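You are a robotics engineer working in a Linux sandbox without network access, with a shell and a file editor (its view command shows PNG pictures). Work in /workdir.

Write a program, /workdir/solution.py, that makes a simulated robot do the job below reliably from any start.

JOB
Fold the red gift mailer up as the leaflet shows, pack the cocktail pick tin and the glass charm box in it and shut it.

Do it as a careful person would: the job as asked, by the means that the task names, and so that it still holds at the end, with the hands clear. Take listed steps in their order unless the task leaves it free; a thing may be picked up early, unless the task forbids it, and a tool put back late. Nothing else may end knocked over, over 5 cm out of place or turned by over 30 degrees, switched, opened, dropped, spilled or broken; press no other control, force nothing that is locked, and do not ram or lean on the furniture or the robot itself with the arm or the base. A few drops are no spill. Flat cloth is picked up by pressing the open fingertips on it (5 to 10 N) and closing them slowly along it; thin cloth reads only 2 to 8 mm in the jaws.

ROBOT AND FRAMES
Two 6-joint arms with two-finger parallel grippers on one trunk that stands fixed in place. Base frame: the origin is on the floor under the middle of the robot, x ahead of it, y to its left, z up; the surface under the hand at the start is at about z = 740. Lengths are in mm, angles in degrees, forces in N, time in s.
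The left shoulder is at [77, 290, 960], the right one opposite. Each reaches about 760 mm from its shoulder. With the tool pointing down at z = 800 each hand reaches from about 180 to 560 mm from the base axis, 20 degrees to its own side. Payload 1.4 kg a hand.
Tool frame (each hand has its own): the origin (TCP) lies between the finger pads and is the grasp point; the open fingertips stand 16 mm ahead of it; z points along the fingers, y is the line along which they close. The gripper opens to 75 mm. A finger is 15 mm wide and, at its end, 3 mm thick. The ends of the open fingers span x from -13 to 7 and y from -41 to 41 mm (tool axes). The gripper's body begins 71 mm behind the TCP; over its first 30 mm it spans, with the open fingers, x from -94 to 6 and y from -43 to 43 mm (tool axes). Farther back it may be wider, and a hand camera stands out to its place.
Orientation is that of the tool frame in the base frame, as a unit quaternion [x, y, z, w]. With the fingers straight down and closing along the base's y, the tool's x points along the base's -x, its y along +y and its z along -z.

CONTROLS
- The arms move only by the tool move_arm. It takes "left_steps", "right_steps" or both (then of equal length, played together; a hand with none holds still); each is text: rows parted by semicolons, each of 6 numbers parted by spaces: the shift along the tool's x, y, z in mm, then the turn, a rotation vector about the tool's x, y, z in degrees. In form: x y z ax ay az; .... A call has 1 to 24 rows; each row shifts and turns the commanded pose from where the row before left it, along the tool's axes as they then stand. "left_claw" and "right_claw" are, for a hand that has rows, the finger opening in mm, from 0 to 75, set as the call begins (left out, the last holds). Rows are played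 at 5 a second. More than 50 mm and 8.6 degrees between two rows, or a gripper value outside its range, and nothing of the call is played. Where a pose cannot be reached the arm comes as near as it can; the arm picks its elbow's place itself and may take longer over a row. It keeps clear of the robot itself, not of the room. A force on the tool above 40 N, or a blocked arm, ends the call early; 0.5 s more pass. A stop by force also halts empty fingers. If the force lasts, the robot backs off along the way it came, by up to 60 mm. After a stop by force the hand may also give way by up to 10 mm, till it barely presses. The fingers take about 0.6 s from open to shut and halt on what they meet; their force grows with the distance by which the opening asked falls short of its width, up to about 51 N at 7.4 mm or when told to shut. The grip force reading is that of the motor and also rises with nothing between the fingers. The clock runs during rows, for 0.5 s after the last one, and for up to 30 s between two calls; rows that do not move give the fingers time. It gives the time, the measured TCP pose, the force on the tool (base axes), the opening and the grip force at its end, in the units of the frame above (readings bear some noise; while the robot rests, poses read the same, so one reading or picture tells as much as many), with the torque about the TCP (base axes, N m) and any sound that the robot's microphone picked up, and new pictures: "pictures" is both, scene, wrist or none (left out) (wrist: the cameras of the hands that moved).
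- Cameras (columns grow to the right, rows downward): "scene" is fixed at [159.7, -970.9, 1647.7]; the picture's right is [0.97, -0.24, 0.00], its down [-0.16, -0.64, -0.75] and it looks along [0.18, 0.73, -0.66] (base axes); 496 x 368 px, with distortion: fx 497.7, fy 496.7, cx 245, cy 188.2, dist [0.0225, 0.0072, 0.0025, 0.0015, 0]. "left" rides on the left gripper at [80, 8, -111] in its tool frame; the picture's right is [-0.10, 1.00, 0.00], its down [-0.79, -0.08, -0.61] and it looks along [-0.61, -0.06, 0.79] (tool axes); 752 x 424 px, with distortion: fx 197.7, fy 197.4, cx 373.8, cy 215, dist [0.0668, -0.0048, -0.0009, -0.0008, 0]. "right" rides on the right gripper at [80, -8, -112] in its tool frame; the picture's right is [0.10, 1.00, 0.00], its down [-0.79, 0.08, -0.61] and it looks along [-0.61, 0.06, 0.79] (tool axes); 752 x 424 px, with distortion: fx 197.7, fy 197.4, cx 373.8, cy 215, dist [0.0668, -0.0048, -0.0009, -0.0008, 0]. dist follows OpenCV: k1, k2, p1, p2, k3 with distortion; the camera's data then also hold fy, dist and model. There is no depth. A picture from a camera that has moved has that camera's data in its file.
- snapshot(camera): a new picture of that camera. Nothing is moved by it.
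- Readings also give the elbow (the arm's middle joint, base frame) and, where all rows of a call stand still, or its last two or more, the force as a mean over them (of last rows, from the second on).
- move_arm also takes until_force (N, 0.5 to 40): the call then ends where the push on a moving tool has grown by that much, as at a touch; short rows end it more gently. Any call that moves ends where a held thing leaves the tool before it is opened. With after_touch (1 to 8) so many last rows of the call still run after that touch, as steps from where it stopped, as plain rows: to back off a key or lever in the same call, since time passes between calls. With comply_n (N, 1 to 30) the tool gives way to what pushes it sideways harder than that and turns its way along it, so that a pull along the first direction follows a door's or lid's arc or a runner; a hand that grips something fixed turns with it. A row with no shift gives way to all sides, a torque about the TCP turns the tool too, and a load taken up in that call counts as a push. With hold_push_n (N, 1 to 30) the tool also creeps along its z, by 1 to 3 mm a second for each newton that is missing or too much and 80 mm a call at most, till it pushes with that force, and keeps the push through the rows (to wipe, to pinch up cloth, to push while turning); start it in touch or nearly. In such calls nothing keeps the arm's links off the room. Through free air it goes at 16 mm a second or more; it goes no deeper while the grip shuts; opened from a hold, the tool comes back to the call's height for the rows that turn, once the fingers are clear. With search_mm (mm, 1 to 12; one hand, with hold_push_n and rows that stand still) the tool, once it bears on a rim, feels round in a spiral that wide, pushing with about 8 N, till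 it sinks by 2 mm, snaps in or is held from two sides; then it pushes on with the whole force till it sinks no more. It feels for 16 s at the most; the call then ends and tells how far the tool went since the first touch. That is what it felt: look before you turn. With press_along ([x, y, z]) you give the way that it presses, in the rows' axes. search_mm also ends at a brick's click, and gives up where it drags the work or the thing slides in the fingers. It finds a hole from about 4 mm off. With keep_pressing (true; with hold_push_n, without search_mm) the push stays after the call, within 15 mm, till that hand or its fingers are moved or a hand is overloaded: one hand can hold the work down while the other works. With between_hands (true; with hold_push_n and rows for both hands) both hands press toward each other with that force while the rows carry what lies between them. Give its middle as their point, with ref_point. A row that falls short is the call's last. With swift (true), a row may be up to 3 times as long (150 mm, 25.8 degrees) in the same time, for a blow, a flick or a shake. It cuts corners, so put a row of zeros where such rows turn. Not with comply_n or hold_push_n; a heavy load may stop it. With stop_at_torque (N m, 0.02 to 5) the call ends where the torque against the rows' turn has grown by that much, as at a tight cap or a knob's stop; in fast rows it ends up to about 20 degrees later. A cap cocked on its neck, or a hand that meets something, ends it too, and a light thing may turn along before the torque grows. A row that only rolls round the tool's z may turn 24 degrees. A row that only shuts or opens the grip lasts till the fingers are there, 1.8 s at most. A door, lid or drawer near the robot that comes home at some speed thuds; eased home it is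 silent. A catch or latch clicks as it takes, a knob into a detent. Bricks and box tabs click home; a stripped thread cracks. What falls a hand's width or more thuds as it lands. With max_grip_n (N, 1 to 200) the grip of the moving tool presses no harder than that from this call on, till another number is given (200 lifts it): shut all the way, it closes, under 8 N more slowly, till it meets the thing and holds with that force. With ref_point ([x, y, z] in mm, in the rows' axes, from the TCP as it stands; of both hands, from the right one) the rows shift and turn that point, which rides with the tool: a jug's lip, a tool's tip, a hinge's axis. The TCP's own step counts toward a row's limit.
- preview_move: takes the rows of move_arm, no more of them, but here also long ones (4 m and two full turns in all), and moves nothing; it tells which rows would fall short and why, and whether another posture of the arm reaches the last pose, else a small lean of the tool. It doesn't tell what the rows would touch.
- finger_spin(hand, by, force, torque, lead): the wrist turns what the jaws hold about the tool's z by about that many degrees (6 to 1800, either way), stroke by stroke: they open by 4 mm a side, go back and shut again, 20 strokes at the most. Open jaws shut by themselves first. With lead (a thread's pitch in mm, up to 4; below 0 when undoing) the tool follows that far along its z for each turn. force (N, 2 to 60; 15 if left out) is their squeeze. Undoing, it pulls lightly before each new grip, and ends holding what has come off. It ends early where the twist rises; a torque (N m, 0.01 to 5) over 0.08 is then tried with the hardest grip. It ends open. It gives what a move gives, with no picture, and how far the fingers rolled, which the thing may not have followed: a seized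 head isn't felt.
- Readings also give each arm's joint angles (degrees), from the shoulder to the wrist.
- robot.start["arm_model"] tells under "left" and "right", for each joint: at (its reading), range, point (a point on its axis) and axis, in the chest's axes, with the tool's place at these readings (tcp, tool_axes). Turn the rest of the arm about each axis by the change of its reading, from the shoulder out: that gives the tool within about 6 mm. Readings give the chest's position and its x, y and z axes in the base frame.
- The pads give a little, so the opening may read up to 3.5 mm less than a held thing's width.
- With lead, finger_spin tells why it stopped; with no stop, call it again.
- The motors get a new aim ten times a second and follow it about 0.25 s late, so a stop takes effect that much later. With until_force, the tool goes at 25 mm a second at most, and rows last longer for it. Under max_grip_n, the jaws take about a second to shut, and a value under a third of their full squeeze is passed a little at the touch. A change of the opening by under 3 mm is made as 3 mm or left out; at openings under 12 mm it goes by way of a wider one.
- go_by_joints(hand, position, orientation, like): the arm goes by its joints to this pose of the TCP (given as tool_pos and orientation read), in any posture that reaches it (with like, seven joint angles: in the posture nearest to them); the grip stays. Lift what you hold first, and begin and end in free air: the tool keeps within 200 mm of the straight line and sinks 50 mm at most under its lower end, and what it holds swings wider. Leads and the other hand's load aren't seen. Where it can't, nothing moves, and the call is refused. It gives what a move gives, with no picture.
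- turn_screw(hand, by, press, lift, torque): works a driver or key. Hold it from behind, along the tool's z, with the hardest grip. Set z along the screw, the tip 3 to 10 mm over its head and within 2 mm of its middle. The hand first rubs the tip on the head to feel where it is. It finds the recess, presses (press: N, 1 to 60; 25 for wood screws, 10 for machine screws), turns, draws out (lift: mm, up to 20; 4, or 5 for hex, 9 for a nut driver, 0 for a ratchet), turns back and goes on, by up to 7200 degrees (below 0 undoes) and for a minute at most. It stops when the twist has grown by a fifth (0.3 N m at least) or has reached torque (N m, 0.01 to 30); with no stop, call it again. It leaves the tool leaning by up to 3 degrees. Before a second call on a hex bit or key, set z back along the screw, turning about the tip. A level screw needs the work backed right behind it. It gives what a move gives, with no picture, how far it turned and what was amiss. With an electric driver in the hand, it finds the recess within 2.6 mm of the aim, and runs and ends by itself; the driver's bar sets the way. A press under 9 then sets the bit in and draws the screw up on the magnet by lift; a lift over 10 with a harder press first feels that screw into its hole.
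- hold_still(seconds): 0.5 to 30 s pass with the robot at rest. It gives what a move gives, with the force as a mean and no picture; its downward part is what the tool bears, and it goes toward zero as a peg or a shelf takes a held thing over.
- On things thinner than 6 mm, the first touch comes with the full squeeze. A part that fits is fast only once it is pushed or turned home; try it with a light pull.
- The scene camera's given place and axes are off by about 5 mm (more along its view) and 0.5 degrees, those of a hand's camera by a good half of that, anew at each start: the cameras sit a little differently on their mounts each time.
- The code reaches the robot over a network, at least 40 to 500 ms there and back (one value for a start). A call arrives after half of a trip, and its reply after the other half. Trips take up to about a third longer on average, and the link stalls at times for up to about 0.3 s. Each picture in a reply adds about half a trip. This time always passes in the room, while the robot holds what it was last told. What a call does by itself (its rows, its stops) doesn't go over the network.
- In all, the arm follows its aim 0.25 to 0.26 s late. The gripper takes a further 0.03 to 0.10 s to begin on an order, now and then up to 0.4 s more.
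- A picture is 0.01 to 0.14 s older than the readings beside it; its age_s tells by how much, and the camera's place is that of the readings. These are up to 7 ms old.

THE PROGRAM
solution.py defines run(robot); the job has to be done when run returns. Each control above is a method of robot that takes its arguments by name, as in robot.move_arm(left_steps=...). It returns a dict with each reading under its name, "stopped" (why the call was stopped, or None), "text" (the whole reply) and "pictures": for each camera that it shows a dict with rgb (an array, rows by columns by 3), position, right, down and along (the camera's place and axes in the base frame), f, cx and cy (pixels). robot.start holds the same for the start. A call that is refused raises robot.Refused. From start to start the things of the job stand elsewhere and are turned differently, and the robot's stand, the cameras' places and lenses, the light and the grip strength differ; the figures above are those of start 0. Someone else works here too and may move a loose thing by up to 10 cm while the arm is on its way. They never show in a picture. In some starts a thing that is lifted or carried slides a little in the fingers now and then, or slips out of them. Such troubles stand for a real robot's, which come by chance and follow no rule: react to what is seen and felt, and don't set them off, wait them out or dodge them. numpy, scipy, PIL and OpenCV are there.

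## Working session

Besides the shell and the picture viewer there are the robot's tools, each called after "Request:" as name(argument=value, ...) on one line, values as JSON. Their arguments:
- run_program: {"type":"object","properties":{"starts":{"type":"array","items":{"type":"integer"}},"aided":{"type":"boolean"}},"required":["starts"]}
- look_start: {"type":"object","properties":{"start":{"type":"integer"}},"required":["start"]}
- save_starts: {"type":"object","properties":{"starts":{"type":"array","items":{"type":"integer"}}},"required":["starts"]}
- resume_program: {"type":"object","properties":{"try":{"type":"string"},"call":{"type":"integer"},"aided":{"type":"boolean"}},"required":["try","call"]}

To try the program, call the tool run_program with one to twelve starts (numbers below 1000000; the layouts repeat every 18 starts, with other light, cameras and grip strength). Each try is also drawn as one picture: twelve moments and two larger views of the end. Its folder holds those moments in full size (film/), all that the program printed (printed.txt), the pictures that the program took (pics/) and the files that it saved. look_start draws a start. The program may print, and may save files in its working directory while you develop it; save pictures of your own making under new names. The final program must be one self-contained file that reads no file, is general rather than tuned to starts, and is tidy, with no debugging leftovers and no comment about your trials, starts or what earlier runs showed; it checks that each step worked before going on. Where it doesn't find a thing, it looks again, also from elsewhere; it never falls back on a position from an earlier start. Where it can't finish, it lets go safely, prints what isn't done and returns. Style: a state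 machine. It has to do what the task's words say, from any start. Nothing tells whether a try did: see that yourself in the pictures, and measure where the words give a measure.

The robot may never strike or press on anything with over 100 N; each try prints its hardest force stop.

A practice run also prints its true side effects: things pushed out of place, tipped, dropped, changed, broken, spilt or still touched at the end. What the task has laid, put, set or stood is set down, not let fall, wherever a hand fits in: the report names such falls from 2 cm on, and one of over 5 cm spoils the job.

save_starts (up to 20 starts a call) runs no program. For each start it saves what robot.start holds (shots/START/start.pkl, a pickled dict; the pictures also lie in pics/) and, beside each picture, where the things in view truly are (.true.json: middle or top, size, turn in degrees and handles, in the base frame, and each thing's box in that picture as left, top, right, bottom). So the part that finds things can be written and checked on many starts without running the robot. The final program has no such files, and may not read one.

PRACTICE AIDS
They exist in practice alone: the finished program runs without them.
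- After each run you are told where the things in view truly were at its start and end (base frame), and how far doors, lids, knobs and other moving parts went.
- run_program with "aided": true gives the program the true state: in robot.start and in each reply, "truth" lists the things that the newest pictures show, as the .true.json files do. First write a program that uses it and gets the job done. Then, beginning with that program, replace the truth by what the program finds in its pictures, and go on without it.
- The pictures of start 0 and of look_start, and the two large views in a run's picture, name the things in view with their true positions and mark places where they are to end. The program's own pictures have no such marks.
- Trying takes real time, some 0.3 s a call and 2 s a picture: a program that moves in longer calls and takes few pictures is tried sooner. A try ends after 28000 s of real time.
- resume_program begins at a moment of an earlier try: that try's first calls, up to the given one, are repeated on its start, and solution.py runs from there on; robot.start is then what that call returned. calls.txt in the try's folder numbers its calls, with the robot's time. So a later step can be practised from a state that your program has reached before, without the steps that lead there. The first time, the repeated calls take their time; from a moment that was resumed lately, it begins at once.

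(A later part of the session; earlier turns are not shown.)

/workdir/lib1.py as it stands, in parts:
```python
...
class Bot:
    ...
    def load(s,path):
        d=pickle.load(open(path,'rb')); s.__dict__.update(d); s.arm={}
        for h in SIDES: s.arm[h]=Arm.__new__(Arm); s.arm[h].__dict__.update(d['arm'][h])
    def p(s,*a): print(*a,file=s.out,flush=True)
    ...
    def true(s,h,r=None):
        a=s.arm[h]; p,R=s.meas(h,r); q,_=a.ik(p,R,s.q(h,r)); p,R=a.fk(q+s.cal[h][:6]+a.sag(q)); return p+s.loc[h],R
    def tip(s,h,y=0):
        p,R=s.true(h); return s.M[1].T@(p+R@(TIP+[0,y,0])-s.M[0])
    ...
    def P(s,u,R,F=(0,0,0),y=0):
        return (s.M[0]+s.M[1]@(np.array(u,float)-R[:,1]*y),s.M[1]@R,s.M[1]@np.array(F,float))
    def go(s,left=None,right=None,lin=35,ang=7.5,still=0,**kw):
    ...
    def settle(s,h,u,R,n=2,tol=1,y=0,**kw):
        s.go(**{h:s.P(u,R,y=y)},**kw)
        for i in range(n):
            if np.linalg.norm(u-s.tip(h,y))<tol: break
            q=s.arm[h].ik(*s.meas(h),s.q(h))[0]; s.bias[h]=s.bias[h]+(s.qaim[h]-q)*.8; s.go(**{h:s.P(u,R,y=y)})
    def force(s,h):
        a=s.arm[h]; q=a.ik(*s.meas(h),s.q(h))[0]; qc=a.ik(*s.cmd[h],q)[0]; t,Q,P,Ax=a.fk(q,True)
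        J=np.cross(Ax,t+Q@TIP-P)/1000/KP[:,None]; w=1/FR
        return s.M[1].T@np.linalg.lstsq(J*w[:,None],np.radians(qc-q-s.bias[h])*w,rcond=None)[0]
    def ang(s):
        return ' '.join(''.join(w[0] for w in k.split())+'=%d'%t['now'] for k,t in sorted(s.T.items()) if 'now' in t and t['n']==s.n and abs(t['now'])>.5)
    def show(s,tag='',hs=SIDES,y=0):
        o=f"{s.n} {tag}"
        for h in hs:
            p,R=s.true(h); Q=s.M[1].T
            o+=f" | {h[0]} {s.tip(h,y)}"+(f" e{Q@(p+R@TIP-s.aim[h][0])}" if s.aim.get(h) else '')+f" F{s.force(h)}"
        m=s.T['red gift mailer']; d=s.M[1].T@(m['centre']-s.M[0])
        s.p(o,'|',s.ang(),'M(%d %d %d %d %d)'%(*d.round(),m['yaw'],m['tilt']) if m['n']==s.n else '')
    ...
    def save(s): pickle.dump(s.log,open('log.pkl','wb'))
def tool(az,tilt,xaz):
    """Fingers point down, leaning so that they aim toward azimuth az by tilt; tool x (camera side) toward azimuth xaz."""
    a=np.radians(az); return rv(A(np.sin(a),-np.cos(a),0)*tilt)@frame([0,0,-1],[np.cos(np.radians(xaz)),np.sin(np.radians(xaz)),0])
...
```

View /workdir/v/a.png

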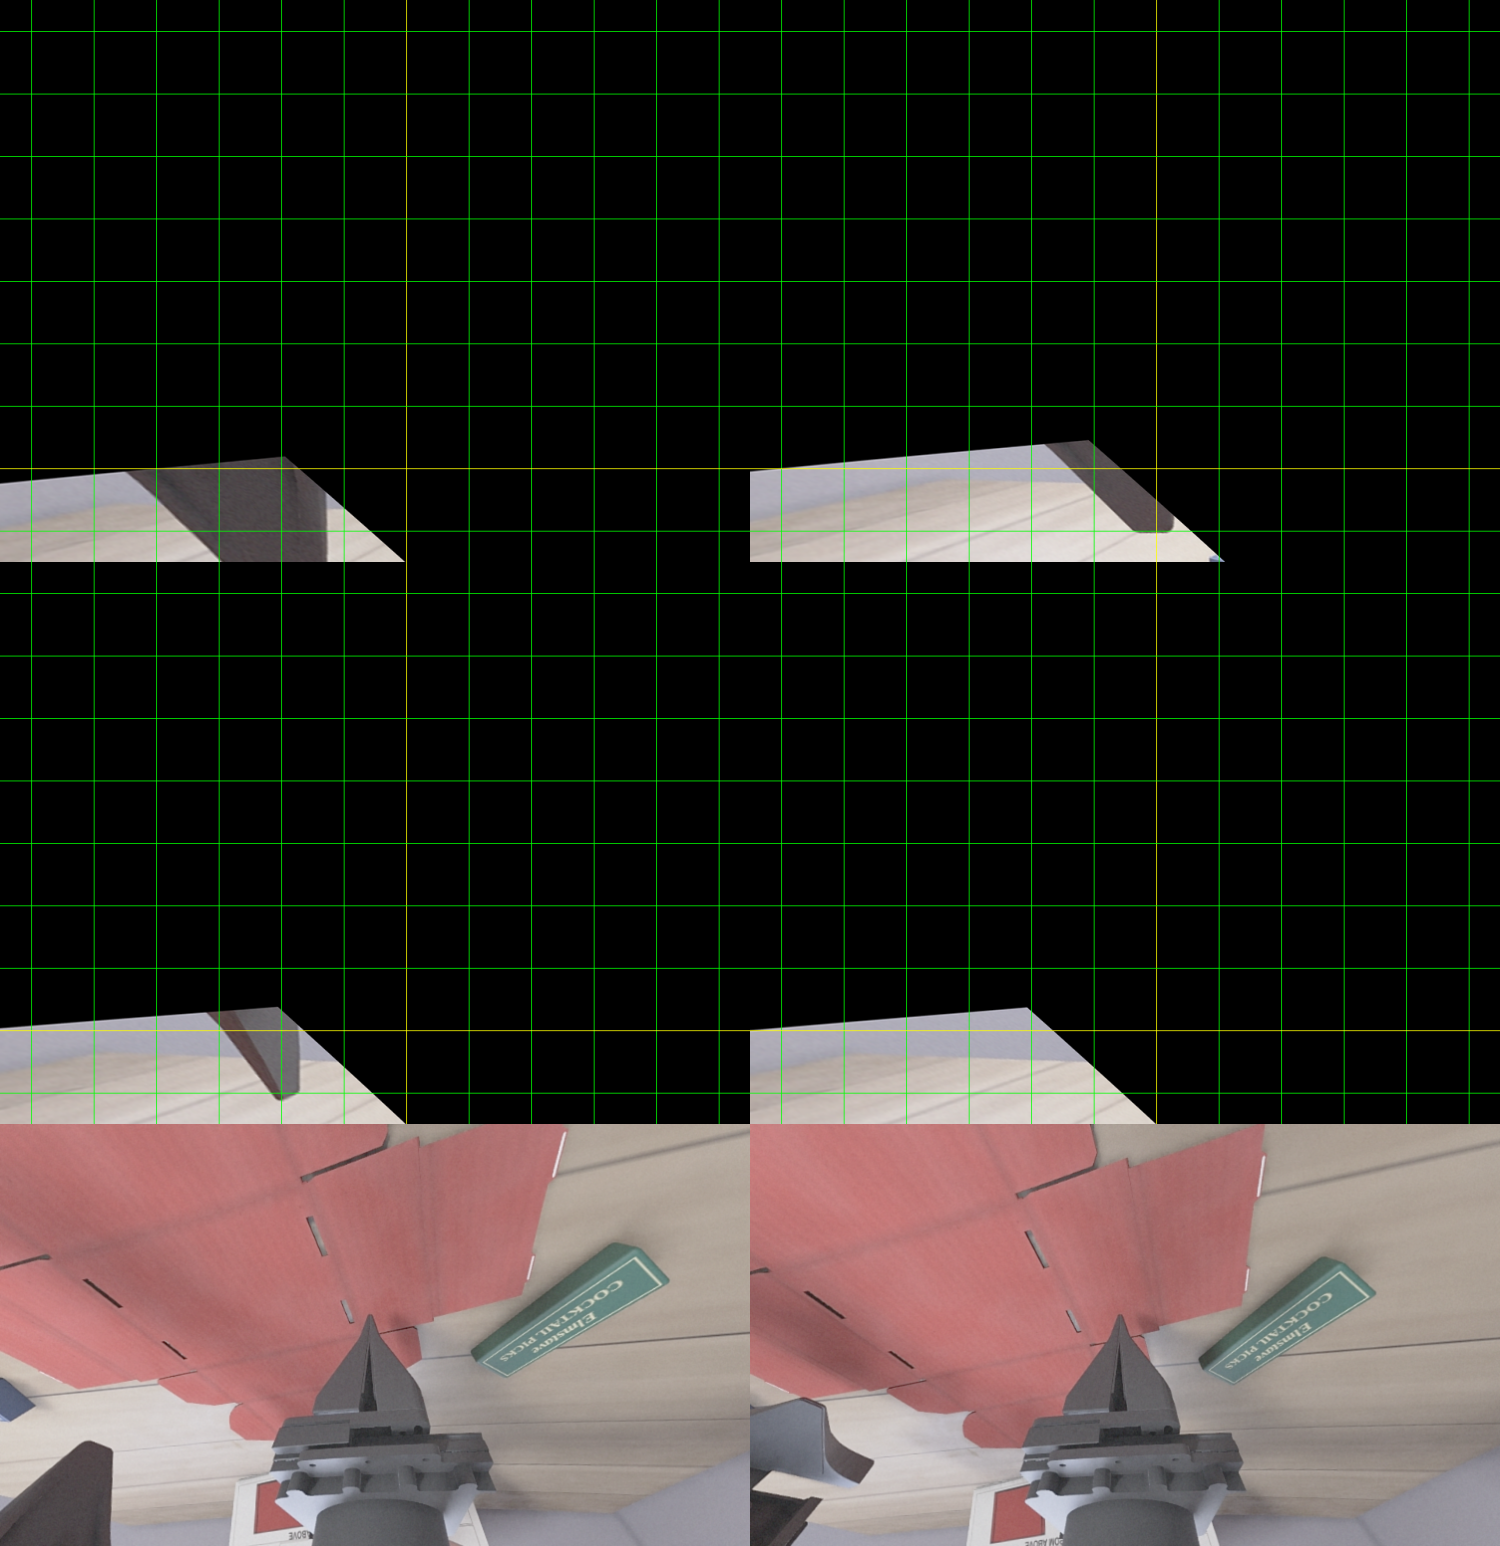

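```bash
cd /workdir && ls && cat lib1.py && cat o.sh mont.py
```

```text
avg.npy
cam.py
e1.py
e2.py
e3.py
e4.py
e5.py
e6.py
e7.py
e8.py
e9.py
fit0.py
fit1.py
fits.pkl
geo0.py
kin.py
lib0.py
lib1.py
mont.py
o.sh
out.txt
pics
runs
shots
solution.py
start0
t1.py
t2.py
t3.py
v
import numpy as np, cv2, pickle, time, json
from scipy.spatial.transform import Rotation as Rot
from scipy.ndimage import map_coordinates, gaussian_filter
np.set_printoptions(precision=1, suppress=True, linewidth=220)
SIDES=('left','right'); J6=[0,1,3,4,5,6]; A=lambda *x: np.array(x,float)
def rv(v):
    v=np.radians(np.asarray(v,float)); t=np.sqrt(v@v)
    if t<1e-12: return np.eye(3)
    a=v/t; K=np.array([[0,-a[2],a[1]],[a[2],0,-a[0]],[-a[1],a[0],0]]); return np.eye(3)+np.sin(t)*K+(1-np.cos(t))*K@K
def lg(R): return np.degrees(cv2.Rodrigues(R)[0].ravel())
def unit(v): v=np.array(v,float); return v/np.linalg.norm(v)
def frame(z,x):
    z=unit(z); x=unit(np.array(x,float)-np.dot(x,z)*z); return np.column_stack([x,np.cross(z,x),z])
DOWN=frame([0,0,-1],[-1,0,0]); TIP=A(0,0,16)
KP=A(80,80,80,10,10,10); FR=A(.4,.8,.6,.45,.45,.35)
class Arm:
    def __init__(s,m,chest):
        s.at=np.array(m['at'])[J6]; s.P=np.array(m['point'])[J6]+chest; s.A=np.array(m['axis'])[J6]; s.A/=np.linalg.norm(s.A,axis=1)[:,None]
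        s.tcp=np.array(m['tcp'])+chest; s.R=Rot.from_matrix(np.array(m['tool_axes']).T).as_matrix(); s.rng=np.array(m['range'])[J6]
    def fk(s,q,full=False):
        R=np.eye(3); t=np.zeros(3); P=[];Ax=[]
        for i in range(6):
            P.append(R@s.P[i]+t); Ax.append(R@s.A[i])
            Q=rv(s.A[i]*(q[i]-s.at[i])); t=t+R@(s.P[i]-Q@s.P[i]); R=R@Q
        return (R@s.tcp+t,R@s.R)+((np.array(P),np.array(Ax)) if full else ())
    def jac(s,q):
        p,R,P,Ax=s.fk(q,True); return p,R,np.vstack([np.cross(Ax,p-P).T*np.pi/180,Ax.T])
    def ik(s,p,R,q):
        q=np.array(q,float); W=A(1,1,1,3,3,3)
        for it in range(40):
            p0,R0,J=s.jac(q); e=np.r_[p-p0,lg(R@R0.T)]*W
            if e@e<1e-4: break
            J=J*W[:,None]; d=np.linalg.solve(J.T@J+1e-3*np.eye(6),J.T@e); q+=d*min(1,25/abs(d).max())
        return q,np.sqrt(e@e)
    def margin(s,q): return np.minimum(q-s.rng[:,0],s.rng[:,1]-q)
    def sag(s,q):
        p,R,P,Ax=s.fk(q,True)
        ms=[(1,1.2,(P[1]+P[2])/2),(2,1.0,(P[2]+P[3])/2),(3,0.45,P[4]),(4,0.4,P[5]),(5,0.7,P[5]+R[:,2]*40)]
        return np.array([sum(m*((c[0]-P[i,0])*Ax[i,1]-(c[1]-P[i,1])*Ax[i,0]) for j,m,c in ms if j>=i) for i in range(6)])*9.81e-3*A(0,.03,.08,.55,.3,0)
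def camRt(p): return np.column_stack([p['right'],p['down'],p['along']]),np.array(p['position'],float)
def proj(p,X,Rt):
    X=(np.asarray(X,float)-Rt[1])@Rt[0]; z=np.maximum(X[...,2],1)
    x=X[...,0]/z; y=X[...,1]/z; k1,k2,p1,p2,k3=p['dist']; r2=np.minimum(x*x+y*y,9)
    g=1+k1*r2+k2*r2**2+k3*r2**3
    return np.stack([p['f']*(x*g+2*p1*x*y+p2*(r2+2*x*x))+p['cx'],p['fy']*(y*g+p1*(r2+2*y*y)+2*p2*x*y)+p['cy']],-1)
HALF=[(0,-109.5),(5,-110.8),(8.7,-114.5),(10,-119.5),(90,-119.5),(90,-117),(115,-116),(141,-102),(141,-59),(141,-56.5),(156.3,-56.5),(156.3,-53),(163,-52.5),(223,-50),
 (223,50),(163,52.5),(156.3,53),(156.3,56.5),(141,56.5),(141,59),(141,101),(116,115),(90,117),(90,119.5),(82.3,119.5),(100,125.5),(118,141),(134.5,166),(134.5,201),(82.3,219),(82.3,228),(77,228),(77,262),(74,273),(66,280),(55,283),(0,283)]
def samples(half,step=4):
    P=np.array(half,float); P=np.vstack([P,(P*[-1,1])[::-1][1:-1]]); pts=[];nr=[]
    for i in range(len(P)):
        a,b=P[i],P[(i+1)%len(P)]; L=np.linalg.norm(b-a)
        if L<9: continue
        k=int((L-4)//step)+1; d=(b-a)/L
        for t in np.linspace(3,L-3,k): pts.append([*(a+t*d),2.5]); nr.append([d[1],-d[0],0])
    return np.array(pts),np.array(nr)
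BX,BN=samples(HALF)
def edges(p,X,N,Rt,rng,ch):
    q=proj(p,X,Rt); n=proj(p,X+0.5*N,Rt)-q
    T=np.cross(N,[0,0,1.]); t=proj(p,X+0.5*T,Rt)-q; t/=np.linalg.norm(t,axis=1)[:,None]+1e-9
    m=np.stack([t[:,1],-t[:,0]],1); m*=np.sign((m*n).sum(1))[:,None]
    s=np.arange(-rng-3,rng+3.01,0.5); g=q[:,None]+s[None,:,None]*m[:,None]; H,W=ch[0].shape; Xc=(X-Rt[1])@Rt[0]
    ok=(g[...,0].min(1)>1)&(g[...,0].max(1)<W-2)&(g[...,1].min(1)>1)&(g[...,1].max(1)<H-2)&(Xc[:,2]>0.3*np.linalg.norm(Xc,axis=1))
    r,G=[map_coordinates(c,[g[...,1],g[...,0]],order=1,mode='nearest') for c in ch]
    d=r[:,:-4]-r[:,4:]; d=d[:,4:-4]; k=d.argmax(1); i=np.arange(len(k))
    kk=np.clip(k,1,d.shape[1]-2); a,b,c=d[i,kk-1],d[i,kk],d[i,kk+1]
    off=s[kk+6]+0.5*np.clip(0.5*(a-c)/np.minimum(a-2*b+c,-1e-6),-1,1)
    ok&=(k==kk)&(r[i,kk+1]>0.42)&(r[i,kk+11]<0.36)&(G[i,kk+11]>0.9*G[i,kk+1])&(b>0.08)
    return ok,q+off[:,None]*m,m
def chans(p):
    f=gaussian_filter(p['rgb'].astype(np.float32),(0.7,0.7,0)); return (f[...,0]-f[...,1])/(f[...,0]+10),f[...,1]
def fitcam(p,X,N,Rt,rngs=(20,12,7,4,3,3)):
    R,t=Rt; ch=chans(p)
    for rng in rngs:
        ok,e,m=edges(p,X,N,(R,t),rng,ch)
        if ok.sum()<20: return None
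        for it in range(3):
            def res(x): return ((proj(p,X[ok],(rv(x[3:])@R,t+x[:3]))-e[ok])*m[ok]).sum(1)
            r0=res(np.zeros(6)); J=np.stack([(res(np.eye(6)[k]*0.01)-r0)/0.01 for k in range(6)],1)
            w=1/(1+(r0/(0.2*rng))**2); Hs=J.T@(w[:,None]*J); x=-np.linalg.solve(Hs+0.01*np.eye(6),J.T@(w*r0))
            R=rv(x[3:])@R; t=t+x[:3]
    return (R,t),ok,r0,Hs
class Bot:
    def __init__(s,robot):
        s.r=robot; s.last=robot.start; s.log=[robot.start]; s.out=open('out.txt','w'); s.n=0
        s.arm={h:Arm(robot.start['arm_model'][h],A(0,0,960)) for h in SIDES} if 'arm_model' in robot.start else None
        s.cmd={h:s.meas(h) for h in SIDES}
        s.cal={h:np.zeros(12) for h in SIDES}; s.obs={h:[] for h in SIDES}; s.loc={h:np.zeros(3) for h in SIDES}
        s.aim={}; s.qaim={}; s.ff=1; s.fr={h:np.zeros(6) for h in SIDES}; s.bias={h:np.zeros(6) for h in SIDES}; s.T={}; s.note(robot.start)
    def dump(s,name):
        pickle.dump({k:getattr(s,k) for k in ('arm','cmd','cal','obs','loc','T','M','n','aim','qaim','fr','bias')}|{'arm':{h:vars(a) for h,a in s.arm.items()}},open(name+'.pkl','wb'))
    def load(s,path):
        d=pickle.load(open(path,'rb')); s.__dict__.update(d); s.arm={}
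        for h in SIDES: s.arm[h]=Arm.__new__(Arm); s.arm[h].__dict__.update(d['arm'][h])
    def p(s,*a): print(*a,file=s.out,flush=True)
    def note(s,r):
        for t in r.get('truth',[]): s.T[t['name'].replace('red gift mailer ','')]=dict(t,n=s.n)
    def call(s,name,**kw):
        r=getattr(s.r,name)(**kw); s.log.append(r); s.n+=1; s.note(r)
        if 'left_tool_pos' in r: s.last=r
        return r
    def truth_pose(s):
        m=s.T['red gift mailer']; s.M=(A(*m['centre'][:2],740),rv([0,0,m['yaw']]))
    def W(s,*u): return s.M[0]+s.M[1]@A(*u)
    def meas(s,h,r=None):
        r=r or s.last; return np.array(r[h+'_tool_pos'],float),Rot.from_quat(r[h+'_orientation']).as_matrix()
    def q(s,h,r=None): return np.array((r or s.last)[h+'_joint angles'])[J6]
    def true(s,h,r=None):
        a=s.arm[h]; p,R=s.meas(h,r); q,_=a.ik(p,R,s.q(h,r)); p,R=a.fk(q+s.cal[h][:6]+a.sag(q)); return p+s.loc[h],R
    def tip(s,h,y=0):
        p,R=s.true(h); return s.M[1].T@(p+R@(TIP+[0,y,0])-s.M[0])
    def toread(s,h,p,R,q):
        a=s.arm[h]; qt,e=a.ik(p-s.loc[h],R,q+s.cal[h][:6]); q=qt-s.cal[h][:6]-a.sag(qt); return *a.fk(q),q,e
    def camera(s,h,pic,r=None):
        p0,R0=s.meas(h,r); C,c=camRt(pic); p,R=s.true(h,r); m=s.cal[h][6:]
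        return R@rv(m[3:])@R0.T@C, p+R@(R0.T@(c-p0)+m[:3])
    def calib(s,h,pic,X=None,N=None):
        X=BX if X is None else X; N=BN if N is None else N
        f=fitcam(pic,X@s.M[1].T+s.M[0],N@s.M[1].T,s.camera(h,pic))
        if f is None or np.median(abs(f[2]))>.5: s.p('calib failed'); return
        s.obs[h].append((f[0],f[3],{k:pic[k] for k in pic if k!='rgb'},{k:v for k,v in s.last.items() if k.startswith(h)}))
        sig=A(2,2,2,3.5,2,3,.7,.7,1.5,.3,.3,.3)
        def res(x):
            s.cal[h]=x; o=[x/sig]
            for (C,c),H,p,r in s.obs[h]:
                C1,c1=s.camera(h,p,r); e=np.r_[c1-c,lg(C1@C.T)]
                Cv=np.linalg.inv(H)*1.+np.diag(A(1,1,1,.2,.2,.2)**2); o.append(np.linalg.solve(np.linalg.cholesky(Cv),e))
            return np.concatenate(o)
        x=s.cal[h].copy()
        for it in range(2):
            r0=res(x); J=np.stack([(res(x+np.eye(12)[k]*.05)-r0)/.05 for k in range(12)],1); x=x-np.linalg.lstsq(J,r0,rcond=None)[0]
        r0=res(x); s.p('calib',h,f[1].sum(),x,r0[-6:])
    def rows(s,h,way,lin,ang):
        a=s.arm[h]; cp,cR=s.cmd[h]; out=[]
        if s.aim.get(h) is None:
            p,R=s.true(h); s.aim[h]=(p+R@TIP,R,np.zeros(3))
        p,R,F=s.aim[h]; q=s.q(h); qp=s.toread(h,p-R@TIP,R,q)[2]
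        for w_ in way:
            p1,R1=w_[:2]; F1=w_[2] if len(w_)>2 else np.zeros(3)
            w=lg(R.T@R1); k=max(1,int(np.ceil(max(np.linalg.norm(p1-p)/lin,np.linalg.norm(w)/ang,np.linalg.norm(F1-F)/2.5)-.05)))
            for i in range(1,k+1):
                Ri=R@rv(w*i/k); pi=p+(p1-p)*i/k; _,_,q,e=s.toread(h,pi-Ri@TIP,Ri,q)
                t,Q,P,Ax=a.fk(q,True)
                tau=np.cross(Ax,t+Q@TIP-P)@(F+(F1-F)*i/k)/1000
                s.fr[h]=np.clip(s.fr[h]+(q-qp)*2,-FR,FR); qp=q
                qc=q+np.degrees(tau/KP)+s.fr[h]*s.ff+s.bias[h]; np_,nR=a.fk(qc)
                if e>.5 or a.margin(qc).min()<6: s.p('  LIMIT',h,qc,round(e,1))
                d=np.r_[cR.T@(np_-cp),lg(cR.T@nR)]; m=int(np.ceil(max(np.linalg.norm(d[:3])/49,np.linalg.norm(d[3:])/8.5,.1)))
                for _ in range(m):
                    out.append(np.r_[cR.T@(np_-cp)/(m-_),d[3:]/m]); cp=cp+cR@out[-1][:3]; cR=cR@rv(d[3:]/m)
            p,R,F=p1,R1,F1
        s.aim[h]=(p,R,F); s.qaim[h]=q
        return out
    def P(s,u,R,F=(0,0,0),y=0):
        return (s.M[0]+s.M[1]@(np.array(u,float)-R[:,1]*y),s.M[1]@R,s.M[1]@np.array(F,float))
    def go(s,left=None,right=None,lin=35,ang=7.5,still=0,**kw):
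        rows={h:s.rows(h,w if isinstance(w,list) else [w],lin,ang) for h,w in (('left',left),('right',right)) if w is not None}
        n=max(len(r) for r in rows.values())+still
        for h in rows: rows[h]+= [np.zeros(6)]*(n-len(rows[h]))
        pics=kw.pop('pictures',None)
        for i in range(0,n,24):
            a={h+'_steps':';'.join(' '.join('%.3f'%x for x in r) for r in rows[h][i:i+24]) for h in rows}
            if pics and i+24>=n: a['pictures']=pics
            s.call('move_arm',**a,**kw)
            for h in rows:
                p,R=s.cmd[h]
                for r in rows[h][i:i+24]: p=p+R@r[:3]; R=R@rv(r[3:])
                s.cmd[h]=(p,R)
            ex=[l for l in s.last['text'].split('\n') if not any(l.startswith(k) for k in ('clock','left_','right_','chest','left joints allow','right joints allow'))]
            if ex: s.p('   >>',ex)
            if s.last['stopped'] or any('out of reach' in l for l in ex):
                for h in rows: s.cmd[h]=s.meas(h); s.aim[h]=None
                s.last['bad']=True
                break
            s.last['cmd']=dict(s.cmd); s.last['fr']=dict(s.fr); s.last['aim']=dict(s.aim)
        return s.last
    def settle(s,h,u,R,n=2,tol=1,y=0,**kw):
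        s.go(**{h:s.P(u,R,y=y)},**kw)
        for i in range(n):
            if np.linalg.norm(u-s.tip(h,y))<tol: break
            q=s.arm[h].ik(*s.meas(h),s.q(h))[0]; s.bias[h]=s.bias[h]+(s.qaim[h]-q)*.8; s.go(**{h:s.P(u,R,y=y)})
    def force(s,h):
        a=s.arm[h]; q=a.ik(*s.meas(h),s.q(h))[0]; qc=a.ik(*s.cmd[h],q)[0]; t,Q,P,Ax=a.fk(q,True)
        J=np.cross(Ax,t+Q@TIP-P)/1000/KP[:,None]; w=1/FR
        return s.M[1].T@np.linalg.lstsq(J*w[:,None],np.radians(qc-q-s.bias[h])*w,rcond=None)[0]
    def ang(s):
        return ' '.join(''.join(w[0] for w in k.split())+'=%d'%t['now'] for k,t in sorted(s.T.items()) if 'now' in t and t['n']==s.n and abs(t['now'])>.5)
    def show(s,tag='',hs=SIDES,y=0):
        o=f"{s.n} {tag}"
        for h in hs:
            p,R=s.true(h); Q=s.M[1].T
            o+=f" | {h[0]} {s.tip(h,y)}"+(f" e{Q@(p+R@TIP-s.aim[h][0])}" if s.aim.get(h) else '')+f" F{s.force(h)}"
        m=s.T['red gift mailer']; d=s.M[1].T@(m['centre']-s.M[0])
        s.p(o,'|',s.ang(),'M(%d %d %d %d %d)'%(*d.round(),m['yaw'],m['tilt']) if m['n']==s.n else '')
    def snap(s,c): return s.call('snapshot',camera=c)['pictures'][c]
    def save(s): pickle.dump(s.log,open('log.pkl','wb'))
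def tool(az,tilt,xaz):
    """Fingers point down, leaning so that they aim toward azimuth az by tilt; tool x (camera side) toward azimuth xaz."""
    a=np.radians(az); return rv(A(np.sin(a),-np.cos(a),0)*tilt)@frame([0,0,-1],[np.cos(np.radians(xaz)),np.sin(np.radians(xaz)),0])
PARK={'left':(A(330,330,900),DOWN),'right':(A(330,-330,900),DOWN)}
def prologue(b):
    b.truth_pose(); b.go(**PARK,left_claw=0,right_claw=0,pictures='scene')
    for h,sg in (('left',-1),('right',1)):
        for u,R in (([sg*60,40,100],tool(90,10,-90+sg*20)),([sg*20,60,70],tool(90+sg*80,25,-90+sg*80)),([sg*10,20,80],tool(90-sg*40,15,-90-sg*30)),([sg*60,0,60],tool(90,30,-90))):
            b.go(**{h:b.P(u,R)},pictures='wrist',still=1); b.calib(h,b.last['pictures'][h])
        b.go(**{h:PARK[h]})
d=$(ls -d runs/* | sort | tail -1); echo $d; cut -c1-${1:-250} $d/out.txt
import sys,cv2,numpy as np,glob
def mont(ims,cols=2,w=752,out='v/a.png',labels=None):
    L=[]
    for i,im in enumerate(ims):
        if isinstance(im,str): lab=im.split('/')[-1]; im=cv2.imread(im)
        else: lab=labels[i] if labels else ''
        im=cv2.resize(im,(w,int(im.shape[0]*w/im.shape[1])),interpolation=cv2.INTER_CUBIC if w>im.shape[1] else cv2.INTER_AREA)
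        cv2.putText(im,lab,(4,14),0,0.5,(0,255,255),1); L.append(im)
    rows=[]
    for i in range(0,len(L),cols):
        r=L[i:i+cols]; H=max(x.shape[0] for x in r)
        r=[np.pad(x,((0,H-x.shape[0]),(0,0),(0,0))) for x in r]+[np.zeros((H,w,3),np.uint8)]*(cols-len(r))
        rows.append(np.hstack(r))
    cv2.imwrite(out,np.vstack(rows))
if __name__=='__main__':
    d=sys.argv[1]; cols=int(sys.argv[2]); w=int(sys.argv[3])
    if d=='last': d=sorted(glob.glob('runs/*'))[-1]
    fs=[]
    for a in sys.argv[4:]: fs+=sorted(glob.glob(f'{d}/pics/{a}*.png') or glob.glob(f'{d}/{a}*.png'))
    mont(fs,cols,w)
```

View /workdir/start0/pics/000_scene.png

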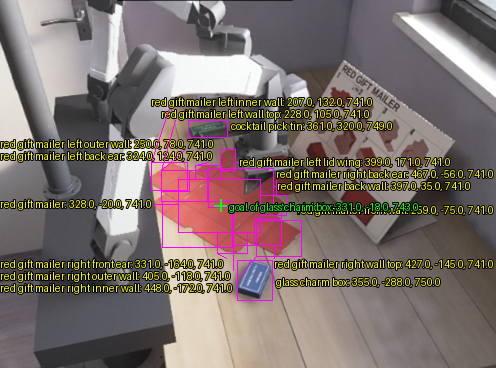

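```bash
cd /workdir && python3 -c "
import json,glob
for f in sorted(glob.glob('shots/10/*/*.true.json')+glob.glob('shots/10/*.true.json'))[:3]:
    print(f)
d=json.load(open(sorted(glob.glob('shots/10/**/*scene*.true.json',recursive=True))[0]))
for t in (d if isinstance(d,list) else d.get('things',d)): print(t)
"; cat e7.py; cat e8.py
```

```text
shots/10/pics/000_left.true.json
shots/10/pics/000_right.true.json
shots/10/pics/000_scene.true.json
{'name': 'red gift mailer', 'centre': [364.0, 6.0, 741.0], 'size': [186.0, 113.0, 3.0], 'yaw': -83.0, 'tilt': 0, 'foot_top_z': [740.0, 743.0], 'box': [210, 159, 260, 215]}
{'name': 'cocktail pick tin', 'centre': [413.0, 258.0, 749.0], 'size': [115.0, 42.0, 18.0], 'yaw': -40.0, 'tilt': 0, 'foot_top_z': [740.0, 758.0], 'box': [196, 122, 227, 132]}
{'name': 'red gift mailer inside', 'top': [368.0, 6.0, 743.0], 'size': [142.0, 86.0], 'yaw': -83.0}
{'name': 'glass charm box', 'centre': [423.0, -311.0, 750.0], 'size': [85.0, 52.0, 20.0], 'yaw': -116.0, 'tilt': 0, 'foot_top_z': [740.0, 760.0], 'box': [294, 239, 314, 266]}
{'name': 'red gift mailer left wall top', 'centre': [344.0, 165.0, 741.0], 'moves': 'turns', 'axis': [0.99, 0.13, 0.0], 'pivot': [345.0, 161.0, 741.0], 'now': 0.0, 'shut_open': [90.0, 0.0], 'box': [199, 145, 221, 165]}
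{'name': 'red gift mailer left inner wall', 'centre': [340.0, 199.0, 741.0], 'handles': [[337.0, 222.0, 741.0]], 'moves': 'turns', 'axis': [0.99, 0.13, 0.0], 'pivot': [344.0, 168.0, 741.0], 'now': 0.0, 'shut_open': [90.0, 0.0], 'box': [189, 137, 221, 163]}
{'name': 'red gift mailer right front ear', 'centre': [293.0, -119.0, 741.0], 'handles': [[299.0, -138.0, 741.0]], 'moves': 'turns', 'axis': [-0.99, -0.13, 0.0], 'pivot': [288.0, -94.0, 741.0], 'now': -0.0, 'shut_open': [90.0, 0.0], 'box': [230, 217, 244, 234]}
{'name': 'red gift mailer left outer wall', 'centre': [349.0, 130.0, 741.0], 'moves': 'turns', 'axis': [0.99, 0.13, 0.0], 'pivot': [353.0, 99.0, 741.0], 'now': -0.0, 'shut_open': [90.0, 0.0], 'box': [199, 146, 234, 178]}
{'name': 'red gift mailer right outer wall', 'centre': [380.0, -118.0, 741.0], 'moves': 'turns', 'axis': [-0.99, -0.13, 0.0], 'pivot': [376.0, -87.0, 741.0], 'now': -0.0, 'shut_open': [90.0, 0.0]}
{'name': 'red gift mailer right wall top', 'centre': [384.0, -153.0, 741.0], 'moves': 'turns', 'axis': [-0.99, -0.13, 0.0], 'pivot': [384.0, -149.0, 741.0], 'now': 0.0, 'shut_open': [90.0, 0.0]}
{'name': 'red gift mailer right inner wall', 'centre': [389.0, -187.0, 741.0], 'handles': [[392.0, -210.0, 741.0]], 'moves': 'turns', 'axis': [-0.99, -0.13, 0.0], 'pivot': [385.0, -156.0, 741.0], 'now': 0.0, 'shut_open': [90.0, 0.0], 'box': [269, 229, 287, 243]}
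{'name': 'red gift mailer left back ear', 'centre': [436.0, 131.0, 741.0], 'handles': [[430.0, 150.0, 741.0]], 'moves': 'turns', 'axis': [0.99, 0.13, 0.0], 'pivot': [441.0, 106.0, 741.0], 'now': 0.0, 'shut_open': [90.0, 0.0], 'box': [226, 141, 247, 158]}
{'name': 'red gift mailer left front ear', 'centre': [264.0, 109.0, 741.0], 'handles': [[265.0, 129.0, 741.0]], 'moves': 'turns', 'axis': [0.99, 0.13, 0.0], 'pivot': [265.0, 84.0, 741.0], 'now': -0.0, 'shut_open': [90.0, 0.0], 'box': [192, 170, 210, 189]}
{'name': 'red gift mailer front wall', 'centre': [277.0, -5.0, 741.0], 'moves': 'turns', 'axis': [-0.13, 0.99, 0.0], 'pivot': [308.0, -1.0, 741.0], 'now': 0.0, 'shut_open': [90.0, 0.0], 'box': [198, 178, 243, 227]}
{'name': 'red gift mailer right back ear', 'centre': [465.0, -97.0, 741.0], 'handles': [[463.0, -117.0, 741.0]], 'moves': 'turns', 'axis': [-0.99, -0.13, 0.0], 'pivot': [464.0, -72.0, 741.0], 'now': 0.0, 'shut_open': [90.0, 0.0]}
{'name': 'red gift mailer left lid wing', 'centre': [525.0, 132.0, 741.0], 'handles': [[533.0, 156.0, 741.0]], 'moves': 'turns', 'axis': [0.99, 0.13, 0.0], 'pivot': [525.0, 109.0, 741.0], 'now': 0.0, 'shut_open': [90.0, 0.0], 'box': [247, 126, 269, 149]}
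def run(robot):
    b=Bot(robot); b.load('/workdir/runs/004_start10/s0.pkl')
    RL=tool(0,25,180)
    b.go(left=b.P([-60,-20,20],RL),right=b.P([200,-80,60],tool(180,10,-90)),left_claw=75,right_claw=30)
    b.go(left=b.P([-60,-20,3],RL,[0,0,-10]),lin=10,still=1); b.show('hold')
    def scoop(u0,v,hinge,R,y,F,angs,tag):
        b.go(right=b.P([u0+8,v,25],R,y=y))
        b.settle('right',[u0+5,v,6],R,y=y,n=1)
        b.go(right=[b.P([u0+5,v,1],R,[0,0,-1.5],y),b.P([u0,v,0],R,[-F,0,-1],y)],lin=3,pictures='wrist'); b.show(tag+' push',['right'],y)
        r=u0-hinge; way=[]
        for a in angs:
            t=np.radians(a); c,s=np.cos(t),np.sin(t); way.append(b.P([hinge+r*c,v,1+r*s],R,[-F*c-.5*s,0,-F*s+.5*c],y))
        b.go(right=way,lin=15,pictures='wrist'); b.show('   lift',['right'],y)
        b.go(right=b.P([hinge+(r+12)*c,v,(r+12)*s],R,y=y),lin=15); b.show('   rel',['right'],y)
    def fold(v,hinge,r,R,y,a0,a1):
        way=[]
        for a in np.arange(a0,a1+1,10):
            t=np.radians(a); c,s=np.cos(t),np.sin(t); way.append(b.P([hinge+r*c,v,max(r*s,3)],R,y=y))
        b.go(right=way,lin=15); b.show('   fold',['right'],y)
        b.go(right=way[::-1],lin=15); b.show('   back',['right'],y)
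    R=tool(180,12,-90); y=16*np.sign(R[0,1]); scoop(141,-85,90,R,y,5,(4,10,18,26,35,45),'ear')
    R=tool(180,50,-90)
    b.go(right=[b.P([160,-85,40],R,y=y),b.P([155,-85,4],R,y=y)],right_claw=30)
    b.go(right=b.P([155,-85,4],R,y=0),right_claw=0); b.show('under',['right'])
    fold(-85,90,40,R,0,0,60); fold(-85,90,40,R,0,0,90); fold(-85,90,40,R,0,0,120)
    b.go(right=[b.P([160,-85,40],R),b.P([230,0,40],tool(180,12,-90))],right_claw=30)
    R=tool(180,12,-90); scoop(223,0,93,R,y,5,(2,4,8,12,16,20,25,30),'side')
    b.call('hold_still',seconds=10); b.show('wait',['right'])
    b.dump('s1');b.save()
def run(robot):
    b=Bot(robot); b.load('/workdir/runs/009_start10/s1.pkl')
    R=tool(180,50,-90)
    b.go(right=[b.P([160,-85,60],R),b.P([140,-85,25],R)],right_claw=0,pictures='wrist')
    def fold(v,hinge,r,R,y,a0,a1,hold=0,F=0):
        way=[]
        for a in np.arange(a0,a1+1,10):
            t=np.radians(a); c,s=np.cos(t),np.sin(t); way.append(b.P([hinge+r*c,v,max(r*s,3)+2],tool(180,50 if a<110 else max(10,50-(a-110)*.7),-90),y=y))
        b.go(right=way+([way[-1][:2]+(A(0,0,-F),)] if F else []),lin=15); b.show('   fold',['right'],y)
        if hold: b.call('hold_still',seconds=hold); b.show('   held',['right'],y)
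        b.go(right=way[::-1],lin=15); b.show('   back',['right'],y)
    fold(-85,90,40,R,0,30,120); fold(-85,90,40,R,0,30,120); fold(-85,90,40,R,0,30,120,20)
    b.call('hold_still',seconds=20); b.show('wait',['right'])
    fold(-85,90,40,R,0,30,150); fold(-85,90,40,R,0,30,180); fold(-85,90,40,R,0,30,180,10,6)
    b.call('hold_still',seconds=20); b.show('wait',['right'])
    b.go(right=b.P([140,-85,25],R),pictures='both')
    b.dump('s1');b.save()
```

```bash
cd /workdir && ls runs v; cat cam.py; cat e6.py
```

```text
runs:
002_start3
003_start10
003_start13
003_start2
004_start10
005_start10
006_start10
007_start10
008_start10
009_start10
010_start10
011_start10

v:
a.png
s0.png
scenes0.png
scenes1.png
import numpy as np, cv2, pickle
from scipy.spatial.transform import Rotation as Rot
def camRt(p): return np.column_stack([p['right'],p['down'],p['along']]),np.array(p['position'],float)
def proj_c(p,X):
    x=X[...,0]/X[...,2]; y=X[...,1]/X[...,2]; k1,k2,p1,p2,k3=p['dist']; r2=x*x+y*y
    g=1+k1*r2+k2*r2**2+k3*r2**3
    return np.stack([p['f']*(x*g+2*p1*x*y+p2*(r2+2*x*x))+p['cx'],p['fy']*(y*g+p1*(r2+2*y*y)+2*p2*x*y)+p['cy']],-1)
def proj(p,X,Rt=None):
    R,t=Rt or camRt(p); return proj_c(p,(np.array(X,float)-t)@R)
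def Rz(a): return Rot.from_euler('z',a,degrees=True).as_matrix()
def rect(p,c,yaw,z=743,Rt=None,box=(-250,250,-140,310),sc=2):
    u,v=np.meshgrid(np.arange(box[0]*sc,box[1]*sc)/sc,np.arange(box[3]*sc,box[2]*sc,-1)/sc)
    X=np.stack([u,v,0*u],-1)@Rz(yaw).T+[c[0],c[1],z]
    q=proj(p,X,Rt).astype(np.float32)
    R,t=Rt or camRt(p); Xc=(X-t)@R; bad=(Xc[...,2]<1)|((Xc[...,0]**2+Xc[...,1]**2)>5*Xc[...,2]**2); q[bad]=-5
    return cv2.remap(p['rgb'],q[...,0],q[...,1],cv2.INTER_CUBIC)
def run(robot):
    b=Bot(robot); b.load('/workdir/runs/004_start10/s0.pkl')
    RL=tool(0,25,180)
    b.go(left=b.P([-70,-20,20],RL),right=b.P([200,-80,60],tool(180,10,-90)),left_claw=75,right_claw=30)
    b.go(left=b.P([-70,-20,3],RL,[0,0,-10]),lin=10,still=1); b.show('hold')
    def scoop(u0,v,R,y,F,tag):
        b.go(right=b.P([u0+8,v,25],R,y=y))
        b.settle('right',[u0+6,v,6],R,y=y,n=1)
        b.go(right=[b.P([u0+6,v,1],R,[0,0,-1.5],y),b.P([u0,v,0],R,[-F,0,-1],y)],lin=3,pictures='wrist'); b.show(tag+' push',['right'],y)
        for z in (2,5,9):
            b.go(right=b.P([u0-1,v,z],R,[-F,0,.5],y),lin=2); b.show('   lift',['right'],y)
        b.go(right=b.P([u0+10,v,9],R,y=y),lin=15); b.show('   rel',['right'],y)
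        if b.T['right front ear']['now']>2:
            b.go(right=[b.P([u0+10,v,35],R,y=y),b.P([u0-10,v,35],R,y=y),b.P([u0-10,v,2],R,[0,0,-4],y=y),b.P([u0-10,v,20],R,y=y)],lin=15); b.show('   flat',['right'],y)
    for t in (3,12,22,60,72):
        R=tool(180,t,-90); y=16*np.sign(R[0,1]); scoop(141,-85,R,y,3,'t%d'%t)
    b.dump('s1');b.save()
```

```bash
cd /workdir && cat > e10.py <<'EOF'
def run(robot):
    b=Bot(robot); b.load('/workdir/runs/004_start10/s0.pkl')
    RL=tool(0,20,180)
    b.go(left=b.P([-40,0,20],RL),right=b.P([260,0,60],tool(180,10,-90)),left_claw=75,right_claw=30,pictures='both')
    b.go(left=b.P([-40,0,3],RL,[0,0,-12]),lin=10,still=1); b.show('hold')
    def scoop(u0,v,R,y,F,Fz,H,tag):
        b.go(right=b.P([u0+10,v,20],R,y=y))
        b.settle('right',[u0+9,v,8],R,y=y,n=1)
        b.go(right=b.P([u0+8,v,0],R,[0,0,-3],y),lin=3,still=1); z0=b.tip('right',y)[2]
        b.go(right=[b.P([u0+7,v,z0],R,[0,0,-Fz],y),b.P([u0,v,z0],R,[-F,0,-Fz],y)],lin=3); t1=b.tip('right',y); f1=b.force('right')
        b.go(right=b.P([t1[0]-.5,v,z0+H],R,[-F,0,0],y),lin=4); t2=b.tip('right',y)
        b.p(tag,'z0 %.1f'%z0,t1,f1,t2,b.force('right'),b.ang(),b.T['red gift mailer']['centre'],b.T['red gift mailer']['yaw'])
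        b.go(right=[b.P([u0,v,z0+H+5],R,y=y),b.P([u0+12,v,z0+H+5],R,y=y)],lin=15)
    for t in (4,9,14,20,30):
      for F,Fz in ((3,1),(6,1),(6,3)):
        R=tool(180,t,-90); y=16*np.sign(R[0,1]); scoop(223,0,R,y,F,Fz,11,'t%d F%d %d'%(t,F,Fz))
    b.save()
EOF
cat lib1.py e10.py > solution.py
```

```text
(no output)
```

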